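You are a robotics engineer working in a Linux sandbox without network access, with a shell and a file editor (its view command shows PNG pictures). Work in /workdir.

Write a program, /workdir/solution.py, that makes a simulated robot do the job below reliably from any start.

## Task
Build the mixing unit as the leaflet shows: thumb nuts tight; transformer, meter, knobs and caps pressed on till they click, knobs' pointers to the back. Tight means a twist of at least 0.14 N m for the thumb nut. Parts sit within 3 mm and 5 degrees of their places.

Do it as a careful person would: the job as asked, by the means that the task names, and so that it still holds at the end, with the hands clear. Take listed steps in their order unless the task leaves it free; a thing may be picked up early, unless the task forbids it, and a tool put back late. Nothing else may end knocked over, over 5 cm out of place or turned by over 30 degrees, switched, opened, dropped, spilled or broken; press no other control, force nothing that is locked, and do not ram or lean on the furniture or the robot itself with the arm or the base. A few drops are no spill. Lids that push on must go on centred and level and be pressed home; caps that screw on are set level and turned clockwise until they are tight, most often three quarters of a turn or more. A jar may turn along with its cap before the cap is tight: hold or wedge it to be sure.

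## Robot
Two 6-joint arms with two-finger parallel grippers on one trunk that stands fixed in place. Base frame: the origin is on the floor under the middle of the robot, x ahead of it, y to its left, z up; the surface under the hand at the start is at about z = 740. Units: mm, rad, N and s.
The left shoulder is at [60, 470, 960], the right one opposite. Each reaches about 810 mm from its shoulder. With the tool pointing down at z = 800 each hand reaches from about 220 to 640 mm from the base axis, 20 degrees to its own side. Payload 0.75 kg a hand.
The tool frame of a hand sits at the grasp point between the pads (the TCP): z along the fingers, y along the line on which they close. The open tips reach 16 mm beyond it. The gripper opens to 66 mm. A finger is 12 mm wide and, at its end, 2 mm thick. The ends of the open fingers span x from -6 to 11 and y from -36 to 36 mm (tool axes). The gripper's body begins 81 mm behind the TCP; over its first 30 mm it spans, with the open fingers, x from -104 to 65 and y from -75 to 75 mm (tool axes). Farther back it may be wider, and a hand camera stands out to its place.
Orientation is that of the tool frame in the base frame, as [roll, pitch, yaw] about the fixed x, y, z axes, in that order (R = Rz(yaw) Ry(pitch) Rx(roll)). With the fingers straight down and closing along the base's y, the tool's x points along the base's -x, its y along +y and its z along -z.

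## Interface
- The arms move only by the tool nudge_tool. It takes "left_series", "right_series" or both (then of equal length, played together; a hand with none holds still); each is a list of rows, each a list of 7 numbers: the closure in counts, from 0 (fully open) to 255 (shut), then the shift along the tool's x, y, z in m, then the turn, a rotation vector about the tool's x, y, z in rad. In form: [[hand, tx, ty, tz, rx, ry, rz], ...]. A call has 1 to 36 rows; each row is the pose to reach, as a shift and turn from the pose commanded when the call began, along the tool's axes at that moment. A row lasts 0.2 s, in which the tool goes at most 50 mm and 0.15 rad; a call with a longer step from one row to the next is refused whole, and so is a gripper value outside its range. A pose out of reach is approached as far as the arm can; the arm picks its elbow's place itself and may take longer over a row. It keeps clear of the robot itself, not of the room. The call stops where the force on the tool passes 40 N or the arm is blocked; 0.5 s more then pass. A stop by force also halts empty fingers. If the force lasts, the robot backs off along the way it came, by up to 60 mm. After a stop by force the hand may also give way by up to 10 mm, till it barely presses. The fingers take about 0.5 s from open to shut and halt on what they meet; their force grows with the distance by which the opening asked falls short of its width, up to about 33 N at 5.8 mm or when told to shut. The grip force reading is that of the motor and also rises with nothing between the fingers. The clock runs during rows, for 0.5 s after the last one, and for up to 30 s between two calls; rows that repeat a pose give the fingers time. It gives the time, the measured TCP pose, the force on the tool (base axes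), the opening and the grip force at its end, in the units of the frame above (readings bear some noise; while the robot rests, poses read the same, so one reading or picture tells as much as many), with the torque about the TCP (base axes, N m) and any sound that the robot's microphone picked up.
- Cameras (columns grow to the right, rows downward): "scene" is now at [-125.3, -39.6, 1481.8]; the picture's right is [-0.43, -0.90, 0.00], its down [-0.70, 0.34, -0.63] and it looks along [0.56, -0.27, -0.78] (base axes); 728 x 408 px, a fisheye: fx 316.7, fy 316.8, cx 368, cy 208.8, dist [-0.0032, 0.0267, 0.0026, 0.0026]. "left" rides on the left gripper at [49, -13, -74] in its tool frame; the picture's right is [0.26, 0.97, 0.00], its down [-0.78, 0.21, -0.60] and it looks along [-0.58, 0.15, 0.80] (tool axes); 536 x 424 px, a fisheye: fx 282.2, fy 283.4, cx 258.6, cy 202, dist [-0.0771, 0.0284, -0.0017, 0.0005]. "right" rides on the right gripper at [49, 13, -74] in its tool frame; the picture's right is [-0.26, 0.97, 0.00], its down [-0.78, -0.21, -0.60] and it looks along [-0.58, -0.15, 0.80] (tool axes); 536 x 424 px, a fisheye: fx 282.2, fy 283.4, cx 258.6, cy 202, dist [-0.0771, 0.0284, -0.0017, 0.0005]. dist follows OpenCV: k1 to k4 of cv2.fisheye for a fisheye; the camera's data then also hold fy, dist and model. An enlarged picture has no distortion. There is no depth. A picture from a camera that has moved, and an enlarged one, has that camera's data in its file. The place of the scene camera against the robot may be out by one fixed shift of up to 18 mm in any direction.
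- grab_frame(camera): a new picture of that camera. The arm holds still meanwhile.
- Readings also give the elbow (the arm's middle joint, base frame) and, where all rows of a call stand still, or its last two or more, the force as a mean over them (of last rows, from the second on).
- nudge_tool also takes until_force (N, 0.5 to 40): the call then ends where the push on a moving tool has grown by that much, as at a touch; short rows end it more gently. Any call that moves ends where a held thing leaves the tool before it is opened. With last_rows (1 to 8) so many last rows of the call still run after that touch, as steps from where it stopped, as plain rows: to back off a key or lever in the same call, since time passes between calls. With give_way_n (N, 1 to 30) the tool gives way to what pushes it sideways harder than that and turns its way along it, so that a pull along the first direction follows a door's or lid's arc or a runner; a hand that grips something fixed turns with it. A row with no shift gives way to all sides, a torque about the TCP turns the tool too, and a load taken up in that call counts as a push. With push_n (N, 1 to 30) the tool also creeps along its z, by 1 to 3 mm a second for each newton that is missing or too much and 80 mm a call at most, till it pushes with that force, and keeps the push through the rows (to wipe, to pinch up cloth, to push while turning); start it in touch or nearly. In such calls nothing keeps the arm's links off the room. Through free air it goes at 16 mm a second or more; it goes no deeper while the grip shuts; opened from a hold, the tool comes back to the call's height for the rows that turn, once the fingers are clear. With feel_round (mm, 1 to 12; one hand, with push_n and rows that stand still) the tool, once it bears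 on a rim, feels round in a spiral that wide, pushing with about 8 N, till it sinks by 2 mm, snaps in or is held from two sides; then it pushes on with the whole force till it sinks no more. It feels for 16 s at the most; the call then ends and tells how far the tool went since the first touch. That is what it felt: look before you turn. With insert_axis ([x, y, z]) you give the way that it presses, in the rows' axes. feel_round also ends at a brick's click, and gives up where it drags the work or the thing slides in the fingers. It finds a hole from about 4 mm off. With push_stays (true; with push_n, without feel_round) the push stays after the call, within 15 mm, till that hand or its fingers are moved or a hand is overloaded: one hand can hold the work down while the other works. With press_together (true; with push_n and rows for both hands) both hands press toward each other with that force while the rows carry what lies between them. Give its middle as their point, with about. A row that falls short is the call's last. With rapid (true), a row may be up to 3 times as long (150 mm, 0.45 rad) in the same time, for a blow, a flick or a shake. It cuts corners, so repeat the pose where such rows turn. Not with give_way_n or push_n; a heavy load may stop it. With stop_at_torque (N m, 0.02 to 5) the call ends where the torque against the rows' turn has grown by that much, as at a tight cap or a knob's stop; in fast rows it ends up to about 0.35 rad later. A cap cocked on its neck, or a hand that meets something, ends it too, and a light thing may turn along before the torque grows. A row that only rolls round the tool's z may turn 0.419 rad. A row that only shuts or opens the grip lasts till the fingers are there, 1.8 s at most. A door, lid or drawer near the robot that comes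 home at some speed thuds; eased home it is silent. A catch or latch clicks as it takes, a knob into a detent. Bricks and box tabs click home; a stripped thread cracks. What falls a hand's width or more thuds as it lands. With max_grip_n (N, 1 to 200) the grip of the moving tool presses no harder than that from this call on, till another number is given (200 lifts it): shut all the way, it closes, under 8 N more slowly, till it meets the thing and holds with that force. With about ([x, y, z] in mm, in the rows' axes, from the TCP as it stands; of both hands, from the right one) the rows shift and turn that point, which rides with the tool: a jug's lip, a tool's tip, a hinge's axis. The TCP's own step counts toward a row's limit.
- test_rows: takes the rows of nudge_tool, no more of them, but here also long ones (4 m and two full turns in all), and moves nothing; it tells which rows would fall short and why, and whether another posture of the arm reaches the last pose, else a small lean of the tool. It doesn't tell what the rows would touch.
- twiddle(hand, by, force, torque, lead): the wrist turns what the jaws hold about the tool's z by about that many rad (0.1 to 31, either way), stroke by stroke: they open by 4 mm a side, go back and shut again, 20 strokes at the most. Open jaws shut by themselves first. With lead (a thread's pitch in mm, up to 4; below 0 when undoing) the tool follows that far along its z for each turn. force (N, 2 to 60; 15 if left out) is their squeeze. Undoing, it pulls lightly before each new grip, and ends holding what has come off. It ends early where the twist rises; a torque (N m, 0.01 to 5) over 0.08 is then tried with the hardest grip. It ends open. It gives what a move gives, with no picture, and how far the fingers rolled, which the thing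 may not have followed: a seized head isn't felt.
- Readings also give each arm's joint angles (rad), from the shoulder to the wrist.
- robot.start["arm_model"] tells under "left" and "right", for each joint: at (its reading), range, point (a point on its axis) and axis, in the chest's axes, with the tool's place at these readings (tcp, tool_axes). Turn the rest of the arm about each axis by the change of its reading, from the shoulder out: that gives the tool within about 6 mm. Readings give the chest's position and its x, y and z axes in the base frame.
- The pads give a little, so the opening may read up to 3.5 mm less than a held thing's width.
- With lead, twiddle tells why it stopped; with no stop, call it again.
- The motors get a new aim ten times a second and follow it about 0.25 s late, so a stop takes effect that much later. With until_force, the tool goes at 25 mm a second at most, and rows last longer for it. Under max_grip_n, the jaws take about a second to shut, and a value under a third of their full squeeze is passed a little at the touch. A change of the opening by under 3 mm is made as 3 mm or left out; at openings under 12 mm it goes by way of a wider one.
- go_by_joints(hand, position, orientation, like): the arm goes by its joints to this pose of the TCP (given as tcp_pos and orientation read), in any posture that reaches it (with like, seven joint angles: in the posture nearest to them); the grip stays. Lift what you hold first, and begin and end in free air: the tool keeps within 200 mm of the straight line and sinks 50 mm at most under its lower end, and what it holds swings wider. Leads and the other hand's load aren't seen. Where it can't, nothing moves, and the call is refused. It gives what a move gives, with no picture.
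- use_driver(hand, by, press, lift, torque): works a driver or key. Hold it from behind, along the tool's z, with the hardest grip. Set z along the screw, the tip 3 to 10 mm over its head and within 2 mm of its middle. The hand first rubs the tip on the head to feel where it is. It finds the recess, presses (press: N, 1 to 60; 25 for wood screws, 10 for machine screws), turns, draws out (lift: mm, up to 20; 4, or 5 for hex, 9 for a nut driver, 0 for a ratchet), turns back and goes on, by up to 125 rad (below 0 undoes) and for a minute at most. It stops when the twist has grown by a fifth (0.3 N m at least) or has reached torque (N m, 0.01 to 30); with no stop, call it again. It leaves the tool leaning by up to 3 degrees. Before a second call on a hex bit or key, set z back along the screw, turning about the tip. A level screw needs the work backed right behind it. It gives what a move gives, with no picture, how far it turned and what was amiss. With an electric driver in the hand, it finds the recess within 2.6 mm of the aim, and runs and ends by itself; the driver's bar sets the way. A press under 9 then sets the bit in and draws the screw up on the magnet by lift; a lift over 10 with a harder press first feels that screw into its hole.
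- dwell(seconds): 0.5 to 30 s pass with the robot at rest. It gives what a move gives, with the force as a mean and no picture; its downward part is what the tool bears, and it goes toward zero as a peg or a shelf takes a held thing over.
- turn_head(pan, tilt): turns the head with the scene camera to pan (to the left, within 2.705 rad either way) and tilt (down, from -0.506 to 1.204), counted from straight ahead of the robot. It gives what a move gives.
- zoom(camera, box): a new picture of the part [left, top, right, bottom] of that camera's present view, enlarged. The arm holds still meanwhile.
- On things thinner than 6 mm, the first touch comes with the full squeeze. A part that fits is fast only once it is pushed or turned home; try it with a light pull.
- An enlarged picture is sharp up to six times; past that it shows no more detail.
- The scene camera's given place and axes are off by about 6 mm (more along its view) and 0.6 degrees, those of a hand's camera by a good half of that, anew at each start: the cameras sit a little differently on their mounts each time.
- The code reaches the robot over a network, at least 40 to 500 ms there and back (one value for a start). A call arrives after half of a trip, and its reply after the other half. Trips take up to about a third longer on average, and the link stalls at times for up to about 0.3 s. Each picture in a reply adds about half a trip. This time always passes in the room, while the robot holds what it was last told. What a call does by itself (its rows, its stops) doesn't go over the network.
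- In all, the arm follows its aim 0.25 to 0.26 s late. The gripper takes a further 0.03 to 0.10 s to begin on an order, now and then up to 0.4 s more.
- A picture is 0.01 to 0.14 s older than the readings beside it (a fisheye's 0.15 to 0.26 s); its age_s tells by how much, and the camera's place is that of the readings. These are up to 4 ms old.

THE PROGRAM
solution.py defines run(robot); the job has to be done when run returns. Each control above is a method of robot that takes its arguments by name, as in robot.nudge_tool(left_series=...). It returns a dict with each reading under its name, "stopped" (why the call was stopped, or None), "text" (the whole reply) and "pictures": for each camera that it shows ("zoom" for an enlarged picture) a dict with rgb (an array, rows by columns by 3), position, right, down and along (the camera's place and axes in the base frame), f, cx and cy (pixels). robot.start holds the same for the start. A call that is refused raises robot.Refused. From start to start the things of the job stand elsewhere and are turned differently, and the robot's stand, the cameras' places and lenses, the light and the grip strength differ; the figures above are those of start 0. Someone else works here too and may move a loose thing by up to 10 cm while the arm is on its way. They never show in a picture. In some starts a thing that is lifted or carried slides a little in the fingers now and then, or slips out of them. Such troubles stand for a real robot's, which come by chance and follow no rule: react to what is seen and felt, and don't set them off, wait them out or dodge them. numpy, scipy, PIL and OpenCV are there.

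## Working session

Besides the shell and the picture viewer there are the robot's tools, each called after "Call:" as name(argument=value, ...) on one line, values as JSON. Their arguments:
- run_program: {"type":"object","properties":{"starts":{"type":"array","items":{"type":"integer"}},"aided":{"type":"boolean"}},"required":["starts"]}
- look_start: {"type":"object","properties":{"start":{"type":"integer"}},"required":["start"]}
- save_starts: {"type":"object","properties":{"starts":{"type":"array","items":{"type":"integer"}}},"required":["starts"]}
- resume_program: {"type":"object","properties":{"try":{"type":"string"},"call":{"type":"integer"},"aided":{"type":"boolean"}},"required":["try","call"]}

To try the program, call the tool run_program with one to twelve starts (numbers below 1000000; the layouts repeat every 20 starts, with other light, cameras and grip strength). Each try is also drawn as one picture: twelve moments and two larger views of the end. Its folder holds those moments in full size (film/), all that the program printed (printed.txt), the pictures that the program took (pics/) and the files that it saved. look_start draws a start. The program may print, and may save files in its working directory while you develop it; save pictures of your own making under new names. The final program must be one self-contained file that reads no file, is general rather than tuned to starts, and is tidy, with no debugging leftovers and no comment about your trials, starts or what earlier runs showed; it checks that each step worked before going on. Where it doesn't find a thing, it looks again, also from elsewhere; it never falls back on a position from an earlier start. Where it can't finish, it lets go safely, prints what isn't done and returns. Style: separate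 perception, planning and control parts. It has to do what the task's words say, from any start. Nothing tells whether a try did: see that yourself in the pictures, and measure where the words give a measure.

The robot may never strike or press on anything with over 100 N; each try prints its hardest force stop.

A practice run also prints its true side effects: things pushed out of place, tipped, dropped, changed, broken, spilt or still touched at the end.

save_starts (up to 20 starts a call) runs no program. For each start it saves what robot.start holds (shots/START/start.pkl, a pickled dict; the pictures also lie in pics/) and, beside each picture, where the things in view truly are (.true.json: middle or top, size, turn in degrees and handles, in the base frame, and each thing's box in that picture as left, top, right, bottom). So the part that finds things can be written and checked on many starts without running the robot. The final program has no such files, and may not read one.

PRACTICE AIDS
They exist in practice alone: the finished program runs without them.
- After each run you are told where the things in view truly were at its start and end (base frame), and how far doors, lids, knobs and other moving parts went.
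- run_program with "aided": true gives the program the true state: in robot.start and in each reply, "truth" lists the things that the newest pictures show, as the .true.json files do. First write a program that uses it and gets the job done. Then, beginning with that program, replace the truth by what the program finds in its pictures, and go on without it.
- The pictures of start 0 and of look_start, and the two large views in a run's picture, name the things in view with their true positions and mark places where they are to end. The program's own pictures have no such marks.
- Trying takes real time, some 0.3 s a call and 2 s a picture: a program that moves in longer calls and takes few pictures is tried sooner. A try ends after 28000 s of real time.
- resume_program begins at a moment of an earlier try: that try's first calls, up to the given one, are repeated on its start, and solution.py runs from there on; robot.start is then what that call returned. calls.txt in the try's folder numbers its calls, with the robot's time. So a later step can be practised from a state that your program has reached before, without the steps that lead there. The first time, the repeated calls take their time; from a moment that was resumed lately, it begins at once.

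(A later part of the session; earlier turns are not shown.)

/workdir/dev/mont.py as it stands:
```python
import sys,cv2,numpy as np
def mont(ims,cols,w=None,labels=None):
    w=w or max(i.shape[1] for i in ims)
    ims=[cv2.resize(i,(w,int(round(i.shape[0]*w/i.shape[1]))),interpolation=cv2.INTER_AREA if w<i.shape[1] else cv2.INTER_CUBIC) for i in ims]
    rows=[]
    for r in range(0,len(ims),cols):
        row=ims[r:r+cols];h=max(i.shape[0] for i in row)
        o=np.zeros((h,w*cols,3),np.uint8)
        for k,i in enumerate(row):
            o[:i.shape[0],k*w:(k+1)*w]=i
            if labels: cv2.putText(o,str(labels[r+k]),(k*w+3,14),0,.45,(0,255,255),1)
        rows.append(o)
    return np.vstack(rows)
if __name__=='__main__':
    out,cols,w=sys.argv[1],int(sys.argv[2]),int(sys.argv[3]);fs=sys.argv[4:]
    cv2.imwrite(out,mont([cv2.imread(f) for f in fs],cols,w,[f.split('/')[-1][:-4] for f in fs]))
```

```bash
cd /workdir && mkdir -p backup/src_2000 && cp src/*.py backup/src_2000/ && wc -l src/*.py && cat src/i_survey.py
```

```text
   117 src/a_geometry.py
   121 src/b_shape.py
   295 src/c_things.py
   284 src/d_vision.py
    96 src/f_kinematics.py
    91 src/g_cameras.py
   202 src/h_control.py
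   141 src/i_survey.py
   282 src/j_parts.py
   178 src/k_planning.py
   273 src/l_grips.py
   254 src/m_bench.py
   526 src/n_hand.py
   297 src/p_job.py
  3157 total
# =====================================================================================
# Perception: the survey of the table from the head
# =====================================================================================

FLAT = [5, 5, 0.05, 1e-4, 1e-4, 0.03]
NEARLY_FLAT = [5, 5, 2, 0.005, 0.005, 0.03]
LOOSE = [8, 8, 10, 0.01, 0.01, 0.03]
ASKEW = [10, 10, 10, 0.08, 0.08, 0.08]


class Fixture:
    """The case, the board or the panel.

    Its outline is a rectangle of this size at the height of its rim. A fit of it with the sure score needs no second look.
    Its home is where it last lay on the mat; if it slips from the hand, it may come to lie askew on other things.
    """

    def __init__(self, name, shape, size, rim, weight, sure):
        self.name, self.shape, self.size, self.rim, self.weight, self.sure = name, shape, size, rim, weight, sure
        self.corners = grid([-size[0] / 2, size[0] / 2], [-size[1] / 2, size[1] / 2], [0])
        self.T = self.home = None
        self.askew = False


def nearest_first(pictures, point):
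    """The pictures that show a point, the one with it nearest to its middle first."""
    return sorted((p for p in pictures if p.inside(p.project(point), -80)),
                  key=lambda p: norm(p.project(point) - p.size / 2))


def green_step(picture, T):
    """How much greener the picture is just inside the two ends of the mat at a pose than just outside them."""
    ends = grid(np.linspace(-160, 160, 33), [-MAT_SIZE[1] / 2, MAT_SIZE[1] / 2], [0])
    inner, outer = (apply(T, ends + side * np.sign(ends) * EY) for side in (-7, 7))
    colours = picture.sample(picture.project(np.array([inner, outer])))
    green = (colours[..., 1] - colours[..., 0]) / (colours[..., 1] + colours[..., 0] + 10)
    return (green[0] - green[1]) @ (picture.sees(inner) & picture.sees(outer) & (green[1] < 0))


def find_mat(wide):
    """The fit of the mat. An arm may hide an end of it, so it is also slid along to where the green ends."""
    T = max((fit_edges(MAT, locate(MAT, T, [wide], LOOSE, 4).T, [wide], LOOSE, (12, 8, 5, 3))
             for T in rectangles_in(wide, pose(p=(450, -250, MAT_TOP)), MAT_SIZE, 750, keep=6, cell=5.0)),
            key=lambda fit: fit.score).T
    T = max((T @ pose(p=EY * y) for y in np.arange(-200, 201, 3)), key=lambda T: green_step(wide, T))
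    return fit_edges(MAT, T, [wide], LOOSE, (4, 3))


def find_fixture(fixture, wide, tiles, mat, sigma):
    """The best fit of the case, the board or the panel that lies anywhere on the mat, where rectangles show or elsewhere.

    From afar the case looks much the same half turned, so in doubt its front is the side that faces the robot.
    """
    def starts():
        plane = pose(p=mat[:3, 3] + EZ * fixture.rim)
        for keep, apart in ((3, 15), (12, 70)):
            for T in rectangles_in(wide, plane, fixture.size, 560, keep, 4.0, apart):
                yield shifted(T, -fixture.rim * EZ), 12
        for place in grid([-80, -27, 27, 80], np.arange(-318, 320, 53), [0]):
            yield mat @ pose(p=place), 50

    def merit(fit):
        return fit.score + 0.04 * fit.T[0, 0]

    best = None
    for T, reach in starts():
        views = nearest_first(tiles, T[:3, 3])
        fits = [locate(fixture.shape, T @ pose(rz(half_turn)), views, sigma, reach) for half_turn in (0, np.pi) if views]
        best = max((fit for fit in (best, *fits) if fit and fit.count > 150), key=merit, default=None)
        if best and merit(best) > 0.79:
            break
    return best


def refind_fixture(fixture, wide, tiles, mat):
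    """The fit of the case, the board or the panel where it was, or else wherever it is now."""
    def fit_at(T):
        return locate(fixture.shape, laid_flat(T), nearest_first(tiles, T[:3, 3]) or [wide], FLAT, 16)

    fits = [fit_at(fixture.T)]
    if fits[0].score < 0.75:
        fits += [fit_at(shifted(fixture.T, d)) for d in grid(*[np.arange(-100, 101, 20)] * 2, [0]) if norm(d) < 115]
        fits += filter(None, [find_fixture(fixture, wide, tiles, mat, FLAT)])
    return max(fits, key=lambda fit: fit.score)


def askew_planes(case, place):
    """Planes in which a plate may lie: in the case, on it, leaning on its rim, or on small parts at another place."""
    for point in (apply(case.T, EZ * 60), apply(case.T, EZ * 28), place * (1, 1, 0) + EZ * (MAT_TOP + 12)):
        yield pose(case.T[:3, :3], point)
        for tilt, towards in grid([8 * DEG, 16 * DEG], np.arange(8) * np.pi / 4):
            yield pose(case.T[:3, :3] @ rot(rz(towards) @ EY * tilt), point)
    for tilt, towards in grid(np.array([12, 19, 26, 33]) * DEG, np.arange(16) * np.pi / 8):
        outward = rz(towards) @ EX
        yield case.T @ pose(rot(rz(towards) @ EY * tilt), outward * (np.abs(outward[:2]) @ case.size / 2) + EZ * 50)


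def find_askew(fixture, wide, tiles, case, flat):
    """The best fit of the board or the panel that has slipped from the hand, given the best pose for it flat on the mat.

    Its channels are alike, so the better fits are also tried one channel further to each side.
    """
    def fit_at(T, *search):
        return locate(fixture.shape, T, nearest_first(tiles, T[:3, 3]) or [wide], ASKEW, *search)

    def merit(fit):
        return fit.score * min(fit.count / 300, 1)

    fits = [fit_at(flat, 6)]
    for plane in askew_planes(case, fixture.T[:3, 3]):
        fits += [fit_at(T, 12) for T in rectangles_in(wide, plane, fixture.size, 300, keep=3, cell=4.0)] + [fit_at(plane, 50)]
    for _ in range(2):
        best = distinct([fit.T for fit in sorted(fits, key=merit, reverse=True)], 8, 6, 0.05)
        fits += [fit_at(T @ pose(p=EY * CHANNEL_PITCH * side), 12, (0, 0.04, -0.04)) for T in best for side in (-1, 0, 1)]
    return max(fits, key=merit)


def fit_held(fixture, hold, picture):
    """The fit of the board or the panel in the tool's frame, where it may have swung between the fingers."""
    shape = fixture.shape
    fits = [locate(shape, hold, [picture], [3, 1, 3, 0.05, 0.05, 0.05], 16, pivot=PAD)]
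    if fits[0].score < fixture.sure:
        fits += [locate(shape, turned(hold, rot(swing), PAD), [picture], [3, 1, 3, 0.1, 0.2, 0.1], 16, pivot=PAD)
                 for swing in grid(np.linspace(-0.2, 0.2, 5), np.linspace(-0.4, 0.4, 9), [-0.1, 0, 0.1])]
    return max(fits, key=lambda fit: fit.score - 0.2 * gap(fit.T, hold)[1])


def levelling(resting, eye):
    """The change of the world that puts these sizes and poses level on top of the mat."""
    points = np.vstack([apply(T, [(i * size[0] / 2, j * size[1] / 2, 0) for i in (1, -1) for j in (1, -1)])
                        for size, T in resting])
    middle = points.mean(0)
    normal = np.linalg.svd(points - middle)[2][2]
    change = turned(np.eye(4), turn_onto(normal * np.sign(normal[2]), EZ), eye)
    return shifted(change, EZ * (MAT_TOP - apply(change, middle)[2]))


def laid_flat(T, level=MAT_TOP):
    return flat_pose(T[0, 3], T[1, 3], level, heading(T[:, 0]))
```

```bash
cd /workdir && cat dev/r27.py && cat dev/r29.py && cat dev/lib.py && cat dev/e19.py && cat dev/tail.py
```

```text
exec(open('/workdir/dev/lib.py').read())
cases=[('048_start291','s4',338,'panel'),('048_start274','s4',333,'panel'),('045_start246','s4',347,'panel'),('045_start222','s4',450,'panel'),('037_start3007','s1',129,'board'),('037_start3009','s1',138,'board')]
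for i in map(int,sys.argv[1:]):
    run,ck,call,name=cases[i]
    job=load(f'{run}/{ck}.ck'); b=job.bench
    b.head.robot=Replay(run,picno(run,call-5))
    wide=b.head.wide(); tiles=b.head_tiles(wide)
    fit=refind_fixture(b.case,wide,tiles,b.mat); print("case",round(fit.score,2),fit.count,difference(fit.T,b.case.T)*SC); b.case.T=laid_flat(fit.T) if fit.score>0.6 else b.case.T
    f=getattr(b,name)
    t=time.time(); fit=find_askew(f,wide,tiles,b.case,refind_fixture(f,wide,tiles,b.mat).T)
    print(run,name,round(time.time()-t),round(fit.score,2),fit.count,difference(fit.T,b.case.T)*SC,fit.T[:3,3],flush=True)
    cv2.imwrite(f'/tmp/ask{i}.png',overlay(nearest_first(tiles,fit.T[:3,3])[0],[(f.shape,fit.T)]))
    pickle.dump((fit.T,b.case.T),open(f'/tmp/ask{i}.pk','wb'))
exec(open('/workdir/dev/lib.py').read())
cases=[('048_start271',339),('045_start251',213),('045_start255',274),('043_start222',260)]
for i in map(int,sys.argv[1:]):
    run,call=cases[i]
    job=load(f'{run}/s1.ck'); b=job.bench; b.case.T=load(f'{run}/s2.ck').bench.case.T
    b.head.robot=Replay(run,picno(run,call-4))
    wide=b.head.wide(); tiles=b.head_tiles(wide)
    fit=refind_fixture(b.case,wide,tiles,b.mat); print("case",round(fit.score,2),fit.count,difference(fit.T,b.case.T)*SC); b.case.T=laid_flat(fit.T) if fit.score>0.6 else b.case.T
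    f=b.board; f.T=b.case.T@pose(p=(3,4,17))
    t=time.time(); flat=refind_fixture(f,wide,tiles,b.mat); fit=find_askew(f,wide,tiles,b.case,flat.T)
    print(run,round(flat.score,2),round(time.time()-t),round(fit.score,2),fit.count,difference(fit.T,b.case.T)*SC,fit.T[:3,3],flush=True)
import pickle,sys,os,time,json
sys.path.insert(0,"/workdir/dev")
import glob
for _f in sorted(glob.glob('/workdir/src/*.py')):
    exec(compile(open(_f).read(),_f,'exec'))
np.set_printoptions(precision=2,suppress=True,linewidth=170)
from mont import mont
def camof(p):
    R=np.c_[p['right'],p['down'],p['along']];u,_,v=np.linalg.svd(R);return pose(u@v,p['position'])
def overlay(p,items,scale=1,box=None):
    im=cv2.resize(np.ascontiguousarray(p.rgb[...,::-1]),None,fx=scale,fy=scale,interpolation=cv2.INTER_CUBIC)
    for k,(shape,T) in enumerate(items):
        o=Outline(shape,T,p,3000)
        for u in (o.pixels+.5)*scale-.5: cv2.circle(im,(int(u[0]*16),int(u[1]*16)),10,[(255,0,255),(0,255,255),(255,255,0)][k%3],-1,cv2.LINE_AA,4)
    return im
def paramfit(build,par,free,obs,iters=6,reach=(6,4,3,3,3,3)):
    """obs: list of [T,[pictures]] ; joint fit of the shape's numbers and the poses"""
    par=dict(par)
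    for it in range(iters):
        S=build(par);Ss=[build({**par,k:par[k]+1e-3}) for k in free];n=len(free)
        H=np.eye(n+6*len(obs))*1e-3;b=np.zeros(len(H));sc=[]
        for i,(T,pics) in enumerate(obs):
            for p in pics:
                o=Outline(S,T,p,3000)
                if not len(o.index): continue
                o.find_edges(reach[it]);e,w=o.misfit(T,max(1.6,reach[it]*.7));eye=apply(inv(T),p.camera[:3,3]);sc.append(w.mean())
                Jp=np.stack([((p.project(apply(T,s.edge_points(eye)[o.index]))-o.pixels)*o.normals).sum(1)*1e3 if len(s.rows)==len(S.rows) else 0*e for s in Ss],1)
                J=np.c_[Jp,o.jacobian(T,T[:3,3])];ix=np.r_[:n,n+6*i:n+6*i+6]
                H[np.ix_(ix,ix)]+=J.T@(J*w[:,None]);b[ix]+=J.T@(w*e)
        H[:n,:n]+=np.eye(n)*.5
        d=np.linalg.solve(H,b)
        for k,v in zip(free,d): par[k]+=v
        for i,ob in enumerate(obs):
            s=d[n+6*i:n+6*i+6];ob[0]=shifted(turned(ob[0],rot(s[3:]),ob[0][:3,3]),s[:3])
    sg=np.sqrt(np.diag(np.linalg.inv(H)))[:n]*.5
    print(' '.join(f'{k}={par[k]:.2f}({s:.2f})' for k,s in zip(free,sg)));print('scores',np.array(sc))
    return par
def unplain(d): return Picture(d,d['camera'])

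SC = np.array([1, 1, 1, 1e3, 1e3, 1e3])
def log(*a): print(*a)
def snap(*a): pass
class NoRobot:
    class Refused(Exception): pass
def load(path):
    d={k:v for k,v in globals().items() if isinstance(v,type) or k.isupper()}; d['ROBOT']=NoRobot()
    class U(pickle.Unpickler):
        def persistent_load(s,k): return d[k]
    return U(open('/workdir/runs/'+path,'rb')).load()[1]
def lean(T): return round(angle_between(T[:3,2],-EZ)/DEG)
def shot(hand, run, n):
    """the wide picture of call n (pics numbering) and the zoom after it, in the frame of the work"""
    from PIL import Image
    out=[]
    for k,name in ((n,hand.name),(n+1,'zoom')):
        f=f'/workdir/runs/{run}/pics/{k:03d}_{name}'
        if not os.path.exists(f+'.json'): continue
        d=json.load(open(f+'.json')); d['rgb']=np.asarray(Image.open(f+'.png').convert('RGB'))
        if not out:
            hand.arm.read=given_pose(d)@inv(hand.camera.given_mount); hand.camera.correction=hand.arm.tool@hand.camera.mount@inv(given_pose(d)); hand.camera.blockers=[(hand_shape(20),hand.arm.tool,1.0)]
        out.append(hand.camera._picture(d))
    return out
class Replay:
    """hands out the pictures of a run in order"""
    Refused=NoRobot.Refused
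    def __init__(s,run,first=1):
        from PIL import Image
        s.start=pickle.load(open('/workdir/shots/1/start.pkl','rb')); s.files=[f for f in sorted(glob.glob(f'/workdir/runs/{run}/pics/*.json'),key=lambda f:int(f.split('/')[-1].split('_')[0])) if int(f.split('/')[-1].split('_')[0])>=first and 'true' not in f]
    def next(s,name):
        from PIL import Image
        f=s.files.pop(0); assert f.endswith(name+'.json'),f
        d=json.load(open(f)); d['rgb']=np.asarray(Image.open(f[:-4]+'png').convert('RGB')); return {'pictures':{name:d}}
    def grab_frame(s,camera): return s.next(camera)
    def zoom(s,camera,box): return s.next('zoom')
_maps={}
def picno(run,call):
    if run not in _maps:
        calls=[int(l.split()[0]) for l in open(f'/workdir/runs/{run}/calls.txt') if l.split()[-1] in ('grab_frame','zoom')]
        pics=sorted({int(f.split('/')[-1].split('_')[0]) for f in glob.glob(f'/workdir/runs/{run}/pics/*.png')}-{0})
        _maps[run]=dict(zip(calls[::-1],pics[::-1]))
    return _maps[run][call]
def close(hand,run,call,opening=45):
    """wide and zoom of the zoom call"""
    out=shot(hand,run,picno(run,call-1))
    for p in out: p.blockers=[(hand_shape(opening),hand.arm.tool,1.0)]
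    return out
Arm.failed_grips=[]; Fixture.askew=False; Fixture.home=None
# drop tests, chosen by the start number
START = int(os.getcwd().split('start')[-1])
_rng = np.random.default_rng(START)
_dropped = set()
def _drop_parts(kinds):
    real = Hand.enter_part
    def enter_part(self, seat, place):
        if seat.kind in kinds and seat not in _dropped:
            _dropped.add(seat)
            case = self.bench.case
            T = case.T @ place @ inv(self.hold)
            spot = apply(case.T, (_rng.uniform(-70, 50), _rng.uniform(-95, 95), 0))
            T = shifted(T, np.r_[(spot - apply(T, PAD))[:2], MAT_TOP + _rng.uniform(85, 110) - apply(T, PAD)[2]])
            self.travel(T)
            log('DROP', seat.name, (inv(case.T) @ T)[:3, 3])
            self.arm.open_to(40); self.arm.shut()
            self.check_hold()
        real(self, seat, place)
    Hand.enter_part = enter_part
def _drop_fixtures():
    real = Hand.enter_fixture
    def enter_fixture(self, place, entry, clearance, aside):
        if self.held.name not in _dropped:
            _dropped.add(self.held.name)
            T = shifted(self.bench.case.T @ place, (_rng.uniform(-20, 20), _rng.uniform(-70, 70), 0))
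            self.carry_to(T)
            log('DROP', self.held.name)
            self.arm.open_to(40); self.glide(shifted(self.arm.tool, EZ * 30)); self.arm.shut()
            self.check_hold()
        real(self, place, entry, clearance, aside)
    Hand.enter_fixture = enter_fixture
def carry_on(job, first):
    steps = job.steps()
    for k in range(first, len(steps)):
        if MODE == 'A' and k in (7, 8, 9):
            continue
        log('STEP', k, steps[k][0])
        if not job.attempt(steps[k][1]):
            log('FAILED', k)
            checkpoint(f'f{k}', job)
            if k < 6: break
            seat = steps[k][1].args[0]
            job.bench.open_seats.remove(seat)
        checkpoint(f's{k}', job)
        if MODE == 'B' and k == 5: break
    job.leave()
    log('END', k)
MODE = {2: 'A', 3: 'B'}.get(START // 1000)
if MODE:
    TRIES = 4
    carry_out = carry_on
    if MODE == 'A': _drop_parts((NUT, MASTER, KNOB, CAP))
    else: _drop_parts((METER, TRANSFORMER)); _drop_fixtures()
# ---- dev harness ----
import pickle, time, sys, os, io, traceback
np.set_printoptions(precision=2, suppress=True, linewidth=170)
_out = open('out.txt', 'w')
T0 = time.time()
def log(*a):
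    import builtins
    builtins.print(f'[{RB.n if RB else 0} {time.time()-T0:.0f}s]', *a, file=_out, flush=True)
RB = None
class Rob:
    def __init__(s, r):
        s.r = r; s.start = r.start; s.Refused = r.Refused; s.n = 0; s.truth = {}; s.note(r.start); s.shots = []
    def note(s, reply):
        s.lasttruth = reply.get('truth') or getattr(s, 'lasttruth', [])
    def __getattr__(s, k):
        f = getattr(s.r, k)
        def call(**kw):
            r = f(**kw); s.n += 1; s.note(r)
            ex = [l for l in r['text'].split('\n') if not l.startswith(('left', 'right', 'chest', 'head', 't:', 'stops so', 'every row'))]
            if ex and k not in ('grab_frame', 'zoom'): log('   >>', k, ' | '.join(ex)[:400])
            return r
        return call
def wrapped(robot):
    global RB
    RB = Rob(robot); return RB
def truth(name): return [t for t in RB.lasttruth if t['name'] == name]
def dump(name, obj): pickle.dump(obj, open(name, 'wb'))
def plain(p): return dict(rgb=p.rgb, f=p.f[0], fy=p.f[1], cx=p.centre[0], cy=p.centre[1], dist=p.dist, model='fisheye' if p.dist is not None else None, camera=p.camera.copy())
def overlay(p, items, name):
    im = np.ascontiguousarray(p.rgb[..., ::-1]).copy()
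    for k, (shape, T) in enumerate(items):
        for u in Outline(shape, T, p, 3000).pixels: cv2.circle(im, (int(u[0]*16), int(u[1]*16)), 9, [(255,0,255),(0,255,255),(255,255,0)][k%3], -1, cv2.LINE_AA, 4)
    cv2.imwrite(name, im)
def _known():
    g = globals(); d = {k: v for k, v in g.items() if isinstance(v, type) and v.__module__ == Shape.__module__ or (k.isupper() and type(v).__name__ in ('Shape', 'Kind'))}
    d['ROBOT'] = RB; return d
def checkpoint(name, obj):
    ids = {id(v): k for k, v in _known().items()}
    class P(pickle.Pickler):
        def persistent_id(s, o): return ids.get(id(o))
    with open(name + '.ck', 'wb') as f: P(f).dump((RB.n, obj))
    log('CHECKPOINT', name, 'call', RB.n)
def restore(path):
    d = _known()
    class U(pickle.Unpickler):
        def persistent_load(s, k): return d[k]
    RB.n, obj = U(open(path, 'rb')).load(); return obj
SC = np.array([1, 1, 1, 1e3, 1e3, 1e3])
def snap(p, items, tag):
    os.makedirs('ov', exist_ok=True); overlay(p, items, f'ov/{RB.n:04d}_{tag}.jpg')
def resumed(robot, name):
    import glob
    return restore(sorted(glob.glob(f'/workdir/runs/*_start{os.getcwd().split("start")[-1]}/{name}.ck'))[-1])
_restore = restore
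def restore(path):
    job = _restore(path)
    seats = BOARD_SEATS + NUT_SEATS + KNOB_SEATS + CAP_SEATS
    same = lambda s: next(o for o in seats if o.name == s.name and np.allclose(o.place, s.place))
    job.bench.open_seats = [same(s) for s in job.bench.open_seats]
    job.mounted = {same(s): p for s, p in job.mounted.items()}
    job.clicked = {same(s) for s in job.clicked}
    return job
def run(robot):
    robot = wrapped(robot)
    bench = Bench(robot)
    try:
        bench.survey()
    except Trouble as trouble:
        print(f"Nothing is done: {trouble}.")
        return
    carry_out(Job(bench), 0)
def carry_out(job, first):
    steps = job.steps()
    for k in range(first, len(steps)):
        log('STEP', k, steps[k][0])
        if not job.attempt(steps[k][1]):
            print(f"Not done: {steps[k][0]} and the {len(steps) - k - 1} steps after it.")
            break
        checkpoint(f's{k}', job)
    job.leave()
    log('END', k)
Job.leave = lambda self: self.attempt(self.bench.clear_hands)
```

```bash
cd /workdir && cat src/m_bench.py && sed -n 150,284p src/d_vision.py
```

```text
# =====================================================================================
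# The bench: the robot's hands and head, and what is known about the things on the table
# =====================================================================================


class Trouble(Exception):
    """A step did not go as planned; it may be tried again."""


class Bench:
    def __init__(self, robot):
        self.robot = robot
        self.head = Camera(robot, "scene")
        self.left, self.right = Hand(self, "left"), Hand(self, "right")
        self.hands = (self.left, self.right)
        self.mat = None
        self.case = Fixture("case", copy.deepcopy(CASE), (179.4, 259.2), CASE_RIM, 0.0, 0.72)
        self.board = Fixture("board", BOARD, (150, 210), BOARD_THICKNESS, 1.0, 0.62)
        self.panel = Fixture("panel", PANEL, (180, 260), PANEL_THICKNESS, 3.5, 0.78)
        self.fixtures = [self.case, self.board, self.panel]
        self.parts = []
        self.open_seats = BOARD_SEATS + NUT_SEATS + KNOB_SEATS + CAP_SEATS
        self.doubts, self.blanks = [], []
        self.lost_at = None

    @property
    def kinds(self):
        """The kinds of the parts that are still loose."""
        return [kind for kind in KINDS if any(seat.kind is kind for seat in self.open_seats)]

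    def lacks(self, seat):
        """Whether fewer parts are known for a seat and its likes than are needed."""
        return sum(map(seat.takes, self.parts)) < sum(other.name == seat.name for other in self.open_seats)

    @property
    def decks(self):
        """What forms the top of the unit, if anything does yet."""
        return [Deck(self.case.T @ pose(p=EZ * level), fixture.size, patches)
                for fixture, level, patches in ((self.panel, ON_PANEL, PANEL_PATCHES), (self.board, ON_BOARD, []))
                if fixture not in self.fixtures][:1]

    def things(self, *without):
        """The shapes and poses of all that lies on the table."""
        return [(thing.shape, thing.T) for thing in self.fixtures + self.parts
                if thing not in without and not self.is_held(thing)]

    def is_held(self, thing):
        return any(thing is hand.held for hand in self.hands)

    def obstacles(self, *without):
        return [(ROOM, self.mat), (STAND, np.eye(4))] + self.things(*without)

    def survey(self):
        for hand in (self.right, self.left):
            hand.draw_back()
        self.note_parts(self.map_table())

    def head_picture(self):
        wide = self.head.wide()
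        wide.blockers = arm_blockers(self.left.arm) + arm_blockers(self.right.arm)
        return wide

    def head_tile(self, wide, point):
        tile = self.head.enlarged(wide, point, 400)
        tile.blockers = list(wide.blockers)
        return tile

    def head_tiles(self, wide):
        """Enlarged pictures of the whole mat."""
        return [self.head_tile(wide, apply(self.mat, (-20, y, 0))) for y in (-350, -100, 150, 400)]

    def level_head(self, pictures, resting):
        """Corrects the head's camera so that flat things of these sizes and poses lie level; gives their new poses."""
        change = levelling(resting, pictures[0].camera[:3, 3])
        self.head.correct(change, pictures)
        return [laid_flat(change @ T) for _, T in resting]

    def map_table(self):
        """Finds the mat and the three large things on it, and levels the head's camera by them."""
        for head in (None, (-0.3, 0.9), (-0.6, 0.8), (0.1, 0.8)):
            if head:
                self.robot.turn_head(pan=head[0], tilt=head[1])
            wide = self.head_picture()
            mat = find_mat(wide)
            self.mat, = self.level_head([wide], [(MAT_SIZE, mat.T)])
            tiles = self.head_tiles(wide)
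            fits = [find_fixture(fixture, wide, tiles, self.mat, LOOSE) for fixture in self.fixtures]
            log('map', round(mat.score, 2), [fit and round(fit.score, 2) for fit in fits])
            if mat.score > 0.5 and all(fit and fit.score > 0.62 for fit in fits):
                for sigma in (NEARLY_FLAT, FLAT):
                    places = self.level_head([wide, *tiles], [(f.size, fit.T) for f, fit in zip(self.fixtures, fits)])
                    fits = [fit_edges(fixture.shape, T, nearest_first(tiles, T[:3, 3]), sigma, (6, 4, 3))
                            for fixture, T in zip(self.fixtures, places)]
                for fixture, fit in zip(self.fixtures, fits):
                    fixture.T = fit.T
                self.mat = fit_edges(MAT, laid_flat(find_mat(wide).T), tiles, FLAT, (12, 8, 5, 3)).T
                return tiles
        raise Trouble("the mat, the case, the board or the panel is not to be seen")

    def note_parts(self, pictures):
        """Adds the small parts in these pictures that are not yet known, and the spots that it can't make out."""
        fixtures = self.things(*self.parts)
        for picture in pictures:
            picture.blockers += [(shape, T, 1.0) for shape, T in fixtures]
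        table, doubts = Ground(self.mat), []
        for picture in pictures:
            for point in table.spots_in(picture):
                if (nearest_first(pictures, point)[0] is picture and distance_to(fixtures, point[None] - EZ * 6) > 6
                        and distance_to(self.things(), point[None]) > 4):
                    part = recognise(picture, point, table, self.kinds)
                    if part and part.score > 0.65 and distance_to(self.things(), part.centre[None]) > 4:
                        self.parts.append(part)
                    elif table.room(point) > 12:
                        doubts.append(point)
            for deck in self.decks:
                doubts += [point for point in deck.spots_in(picture) if all(norm(point - p.centre) > 14 for p in self.parts)]
        for point in doubts:
            if all(norm(point - other) > 12 for other in self.doubts + self.blanks):
                self.doubts.append(point)
        log('parts', [(p.name, p.centre.round().tolist(), round(p.tilt / DEG)) for p in self.parts], 'doubts', np.round(self.doubts).tolist())

    def view_for(self, point, *how):
        """The hand that is best placed to look at a point, and its pose for that."""
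        for hand in sorted(self.hands, key=lambda hand: norm(point - hand.arm.shoulder) + 120 * hand.parked):
            T = plan_view(hand.arm, hand.camera.mount, point, self.obstacles(), self.things(*self.parts), *how)
            if T is not None:
                return hand, T
        return None, None

    def view(self, point, expected, side=None):
        """The part near a point as it looks from close by, or None."""
        hand, T = self.view_for(point, side, 138.0, (32 if side is None else 45) * DEG)
        if not hand:
            return None
        hand.travel(T)
        if hand.arm.opening < 45:
            hand.arm.open_to(50)
        picture = hand.close_up(point, 85)
        picture.blockers = picture.blockers + [(shape, T, -0.3) for shape, T in self.things(*self.parts)]
        part, ground, kinds = None, Ground(self.mat), self.kinds
        for deck in self.decks:
            if deck.room(point) > 0:
                ground, kinds = deck, list(dict.fromkeys(
                    seat.kind for seat in self.open_seats if seat.kind is expected or self.lacks(seat)))
        for aside in (0 * EX, None, 14 * EX, -14 * EX, 14 * EY, -14 * EY):
            seed = point + aside if aside is not None else part.centre if part else None
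            other = recognise(picture, seed, ground, kinds, expected) if seed is not None else None
            if other and distance_to([(self.case.shape, self.case.T)], other.centre[None]) < -2:
                other = None
            part = max(filter(None, (part, other)), key=lambda p: p.merit, default=None)
            if part and part.is_sure and (aside is None or (part.score > 0.8 and norm(part.centre - seed) < 6)):
                break
        log('    view', hand.name, part and (part.name, round(part.score, 2), round(part.merit), part.centre.round(1), round(part.tilt / DEG), round(part.end_margin), round(part.spin_margin)))
        snap(picture, [(part.shape, part.T)] if part else [], 'view')
        return part if part and part.is_sure else None

    def inspect(self, point, expected=None):
        """Puts what a close look shows at a place instead of what was known of it."""
        part = self.view(point, expected)
        for side in (part.T[:3, 2], -part.T[:3, 2]) if part and abs(part.T[2, 2]) < 0.6 else ():
            if part.top_margin < 15:
                other = self.view(part.centre, part.kind, side)
                part = other if other and other.top_margin > part.top_margin else part
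        places = [point, part.centre] if part else [point]
        self.parts = [p for p in self.parts if all(norm((p.centre - place)[:2]) > 11 for place in places)]
        self.doubts = [d for d in self.doubts if all(norm((d - place)[:2]) > 14 for place in places)]
        if part:
            part.inspected = True
            self.parts.append(part)
        else:
            self.blanks.append(point)
        return part

    def scan(self, point):
        hand, T = self.view_for(point, None, 240.0, 20 * DEG, (36, 0, 16))
        if hand:
            hand.travel(T)
            self.note_parts([hand.close_up(point, 240)])

    def look_from_head(self):
        """Finds the large things anew, and any parts that are not yet known."""
        for hand in self.hands:
            if not isinstance(hand.held, Fixture):
                hand.park()
        wide = self.head_picture()
        tiles = self.head_tiles(wide)
        for fixture in self.fixtures:
            if not self.is_held(fixture):
                fit = refind_fixture(fixture, wide, tiles, self.mat)
                log('   refound', fixture.name, round(fit.score, 2), difference(fit.T, fixture.T) * SC)
                if fixture.askew:
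                    fit = find_askew(fixture, wide, tiles, self.case, fit.T)
                    log('   askew', fixture.name, round(fit.score, 2), difference(fit.T, self.case.T) * SC)
                    snap((nearest_first(tiles, fit.T[:3, 3]) or [wide])[0], [(fixture.shape, fit.T)], 'askew')
                if fit.score > (0.5 if fixture.askew else 0.6):
                    fixture.T = fit.T if fixture.askew else laid_flat(fit.T)
        self.note_parts(tiles)

    def clear_hands(self):
        for hand in self.hands:
            hand.park()

    def recover(self):
        """After a trouble: the hands back off, the table is looked over, and what they hold is put down."""
        for hand in self.hands:
            hand.back_off()
        self.look_from_head()
        for hand in self.hands:
            if hand.held:
                hand.put_aside()

    def looks(self):
        """Ever more thorough looks for parts, with a pause after each: round where one was lost, or from the corners in."""
        places = apply(self.mat, grid([-115, 55], np.arange(-420, 440, 170), [0]))
        if self.lost_at is None:
            places = sorted(places, key=lambda place: -norm(place - apply(self.mat, (150, 30, 0))))
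        else:
            places = [self.lost_at, *sorted(places, key=lambda place: norm(place - self.lost_at))]
            self.blanks = [blank for blank in self.blanks if norm(blank - self.lost_at) > 110]
        for place in [*places[:2], None, *places[2:]]:
            yield self.look_from_head() if place is None else self.scan(place)
            self.doubts.sort(key=lambda doubt: norm(doubt - places[0]))
            while self.doubts and place is not places[0]:
                yield self.inspect(self.doubts.pop(0))
        self.blanks = []
        for part in list(self.parts):
            yield self.inspect(part.centre)

    def search(self, seat):
        """Looks about till the parts for a seat and its likes are known."""
        for _ in chain([None], self.looks()):
            if not self.lacks(seat):
                break
        self.lost_at = None

    def find(self, seat):
        """A part for a seat, freshly seen from close by."""
        for _ in range(4):
            self.search(seat)
            known = min(filter(seat.takes, self.parts), key=lambda p: norm(p.centre - self.right.arm.shoulder), default=None)
            if known is None:
                break
            part = known if known.inspected else self.inspect(known.centre, known.kind)
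            if part and seat.takes(part):
                return part
            self.lost_at = known.centre
        raise Trouble(f"no {seat.name} is to be seen")

    def inspect_neighbours(self, part):
        """Has a close look at what lies in the way of the fingers round a part; gives whether there was any such."""
        neighbours = [p for p in self.parts if not p.inspected and p is not part and norm(p.centre - part.centre) < 60]
        for neighbour in neighbours:
            self.inspect(neighbour.centre, neighbour.kind)
        return bool(neighbours)
        slope = np.linalg.norm(slopes, axis=2) + 1e-6
        left, mid, right = slope[:, 1:-3], slope[:, 2:-2], slope[:, 3:-1]
        sharpness = np.clip(3.2 - 4 * np.minimum(slope[:, :-4], slope[:, 4:]) / mid, 0.15, 1)
        strength = np.linalg.norm(slopes[:, 2:-2] * 10 / np.sqrt(profile[:, 3:-3] + 10), axis=2)
        strength *= (mid > left) & (mid >= right) & (strength > 0.25 * strength.max(1, keepdims=True))
        offset = s[3:-3] + np.clip((left - right) / (2 * (left - 2 * mid + right) - 1e-6), -0.5, 0.5)
        best = np.argsort(-strength, 1)[:, :keep]
        self.offsets = np.take_along_axis(offset, best, 1)
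        self.sureness = np.take_along_axis(sharpness * np.clip((strength / self.picture.grain - 1.5) / 3, 0, 1), best, 1)

    def misfit(self, T, scale):
        """Distance from each point to the edge that suits it best, and its robust weight."""
        moved = ((self.picture.project(apply(T, self.points)) - self.pixels) * self.normals).sum(1)
        errors = self.offsets - moved[:, None]
        merit = self.sureness * np.maximum(0, 1 - (errors / scale) ** 2) ** 2
        pick = (np.arange(len(moved)), merit.argmax(1))
        return errors[pick], merit[pick]

    def jacobian(self, T, pivot):
        P = apply(T, self.points)
        here = self.picture.project(P)
        G = np.stack([((self.picture.project(P + 0.01 * e) - here) * self.normals).sum(1) * 100
                      for e in np.eye(3)], 1)
        return np.c_[G, np.cross(P - pivot, G)]

    def shift_scores(self, shifts):
        """How well the outline lies on edges of its own direction when slid about in the picture."""
        layer = np.round(np.arctan2(*self.normals.T[::-1]) / np.pi * DIRECTIONS).astype(int) % DIRECTIONS
        x, y = (np.clip(np.round(self.pixels[:, i] + shifts[:, i, None]).astype(int), 0, self.picture.size[i] - 1)
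                for i in (0, 1))
        return (self.picture.crests[layer, y, x] / 255 - CHANCE) @ (self.weights * self.lengths)


class Fit:
    """A fitted pose, the share of its outline that lies on edges, and its standard errors."""

    def __init__(self, T, score, count, covariance):
        self.T, self.score, self.count, self.covariance = T, score, count, covariance
        self.sigma = np.sqrt(np.diag(covariance))


def fit_edges(shape, T, pictures, sigma, reaches=(12, 7, 4, 3), pivot=None, prior=None, most=700):
    """Moves the shape till its edges lie on those of the pictures.

    sigma holds the standard errors of the prior pose: three shifts, then three turns about the pivot.
    """
    prior = T if prior is None else prior
    pivot = prior[:3, 3] if pivot is None else pivot
    anchor = apply(inv(prior), pivot)
    stiffness = np.diag(1 / np.asarray(sigma, float) ** 2)
    H = stiffness
    for reach in reaches:
        outlines = [o for o in (Outline(shape, T, p, most) for p in pictures) if len(o.index)]
        if not outlines:
            return Fit(T, 0.0, 0, np.linalg.inv(stiffness))
        for o in outlines:
            o.find_edges(reach)
        for scale in np.maximum(np.array([1.3, 1.0, 0.8, 0.6]) * reach, 1.6):
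            pivot = apply(T, anchor)
            H = stiffness.copy()
            b = -stiffness @ np.r_[pivot - apply(prior, anchor), rotvec(T @ inv(prior))]
            for o in outlines:
                errors, merit = o.misfit(T, scale)
                J = o.jacobian(T, pivot)
                w = merit * o.weights / (0.6 * scale) ** 2
                H += J.T @ (J * w[:, None])
                b += J.T @ (w * errors)
            step = np.linalg.solve(H, b)
            T = shifted(turned(T, rot(step[3:]), pivot), step[:3])
    merit = np.concatenate([o.misfit(T, 3.0)[1] for o in outlines])
    weights = np.concatenate([o.weights for o in outlines])
    return Fit(T, float(merit @ weights / weights.sum()), len(merit), np.linalg.inv(H))


def slide_to_edges(shape, T, picture, reach, keep=3, most=150):
    """Poses near T, turned about the camera, at which the outline lies best on edges."""
    outline = Outline(shape, T, picture, most)
    if len(outline.index) < 10:
        return [T]
    stride = max(1.5, reach / 22)
    steps = np.arange(-reach, reach + 0.1, stride)
    shifts = np.stack(np.meshgrid(steps, steps), -1).reshape(-1, 2)
    scores = cv2.GaussianBlur(outline.shift_scores(shifts).reshape(len(steps), -1), (0, 0), 0.8)
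    peaks = np.flatnonzero(scores == cv2.dilate(scores, np.ones((5, 5))))
    middle = outline.pixels.mean(0)
    return [turned(T, turn_onto(picture.rays(middle), picture.rays(middle + shifts[i])), picture.camera[:3, 3])
            for i in peaks[np.argsort(-scores.ravel()[peaks])][:keep]]


def locate(shape, T, pictures, sigma, reach=10, rolls=(0.0,), pivot=None):
    """The best fit of a shape that lies within about reach pixels of T in the first picture."""
    first = pictures[0]
    view = unit(T[:3, 3] - first.camera[:3, 3])
    fits = [fit_edges(shape, start, [first], sigma, (7, 4, 3), pivot, T, most=300) for roll in rolls
            for start in slide_to_edges(shape, turned(T, rot(view * roll), T[:3, 3]), first, reach, keep=2)]
    return fit_edges(shape, max(fits, key=lambda f: f.score).T, pictures, sigma, (6, 4, 3), pivot, T)


def distinct(poses, keep, shift, turn):
    """The first poses that differ from each other by more than this shift or this turn."""
    kept = []
    for T in poses:
        if len(kept) < keep and all((np.array(gap(T, other)) > (shift, turn)).any() for other in kept):
            kept.append(T)
    return kept


def rectangles_in(picture, plane, size, span, keep=4, cell=3.0, apart=15.0):
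    """Poses in the plane of a given pose, so far apart, at which a rectangle of this size has edges along all of its sides."""
    n = int(span / cell)
    steps = np.arange(-n, n + 1) * cell
    plan = apply(plane, grid(steps, steps, [0])).reshape(len(steps), len(steps), 3)
    pixels = picture.project(plan)
    view = np.sqrt(picture.sample(pixels) + 10).astype(np.float32)
    valid = picture.inside(pixels)[..., None]
    gx, gy = (cv2.Sobel(view, cv2.CV_32F, i, 1 - i) * valid for i in (1, 0))
    tensor = np.dstack([(gx * gx).sum(2), 2 * (gx * gy).sum(2), (gy * gy).sum(2)])
    a, b = (int(round(side / cell / 2)) for side in size)
    found = []
    for yaw in np.arange(-np.pi / 2, np.pi / 2, min(2.0 / max(a, b), 3 * DEG)):
        c, s = np.cos(yaw), np.sin(yaw)
        spin = cv2.getRotationMatrix2D((n, n), yaw / DEG, 1)
        t = cv2.warpAffine(tensor, spin, tensor.shape[:2])
        excess = t @ np.float32([c * c - s * s, 2 * c * s, s * s - c * c])
        ends, sides = (np.minimum(np.sqrt(np.maximum(sign * excess, 0)), 4.0) for sign in (1, -1))
        ends, sides = cv2.blur(ends, (3, 2 * b)), cv2.blur(sides, (2 * a, 3))
        score = np.sqrt(np.maximum([np.roll(ends, a, 1), np.roll(ends, -a, 1),
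                                    np.roll(sides, b, 0), np.roll(sides, -b, 0)], 0)).sum(0)
        for _ in range(keep):
            _, best, _, (column, row) = cv2.minMaxLoc(score)
            found.append((best, plane @ pose(rz(yaw), rz(yaw) @ (steps[column], steps[row], 0))))
            cv2.circle(score, (column, row), round(apart / cell), 0.0, -1)
    return distinct([T for _, T in sorted(found, key=lambda item: -item[0])], keep, apart, apart / 75)
```

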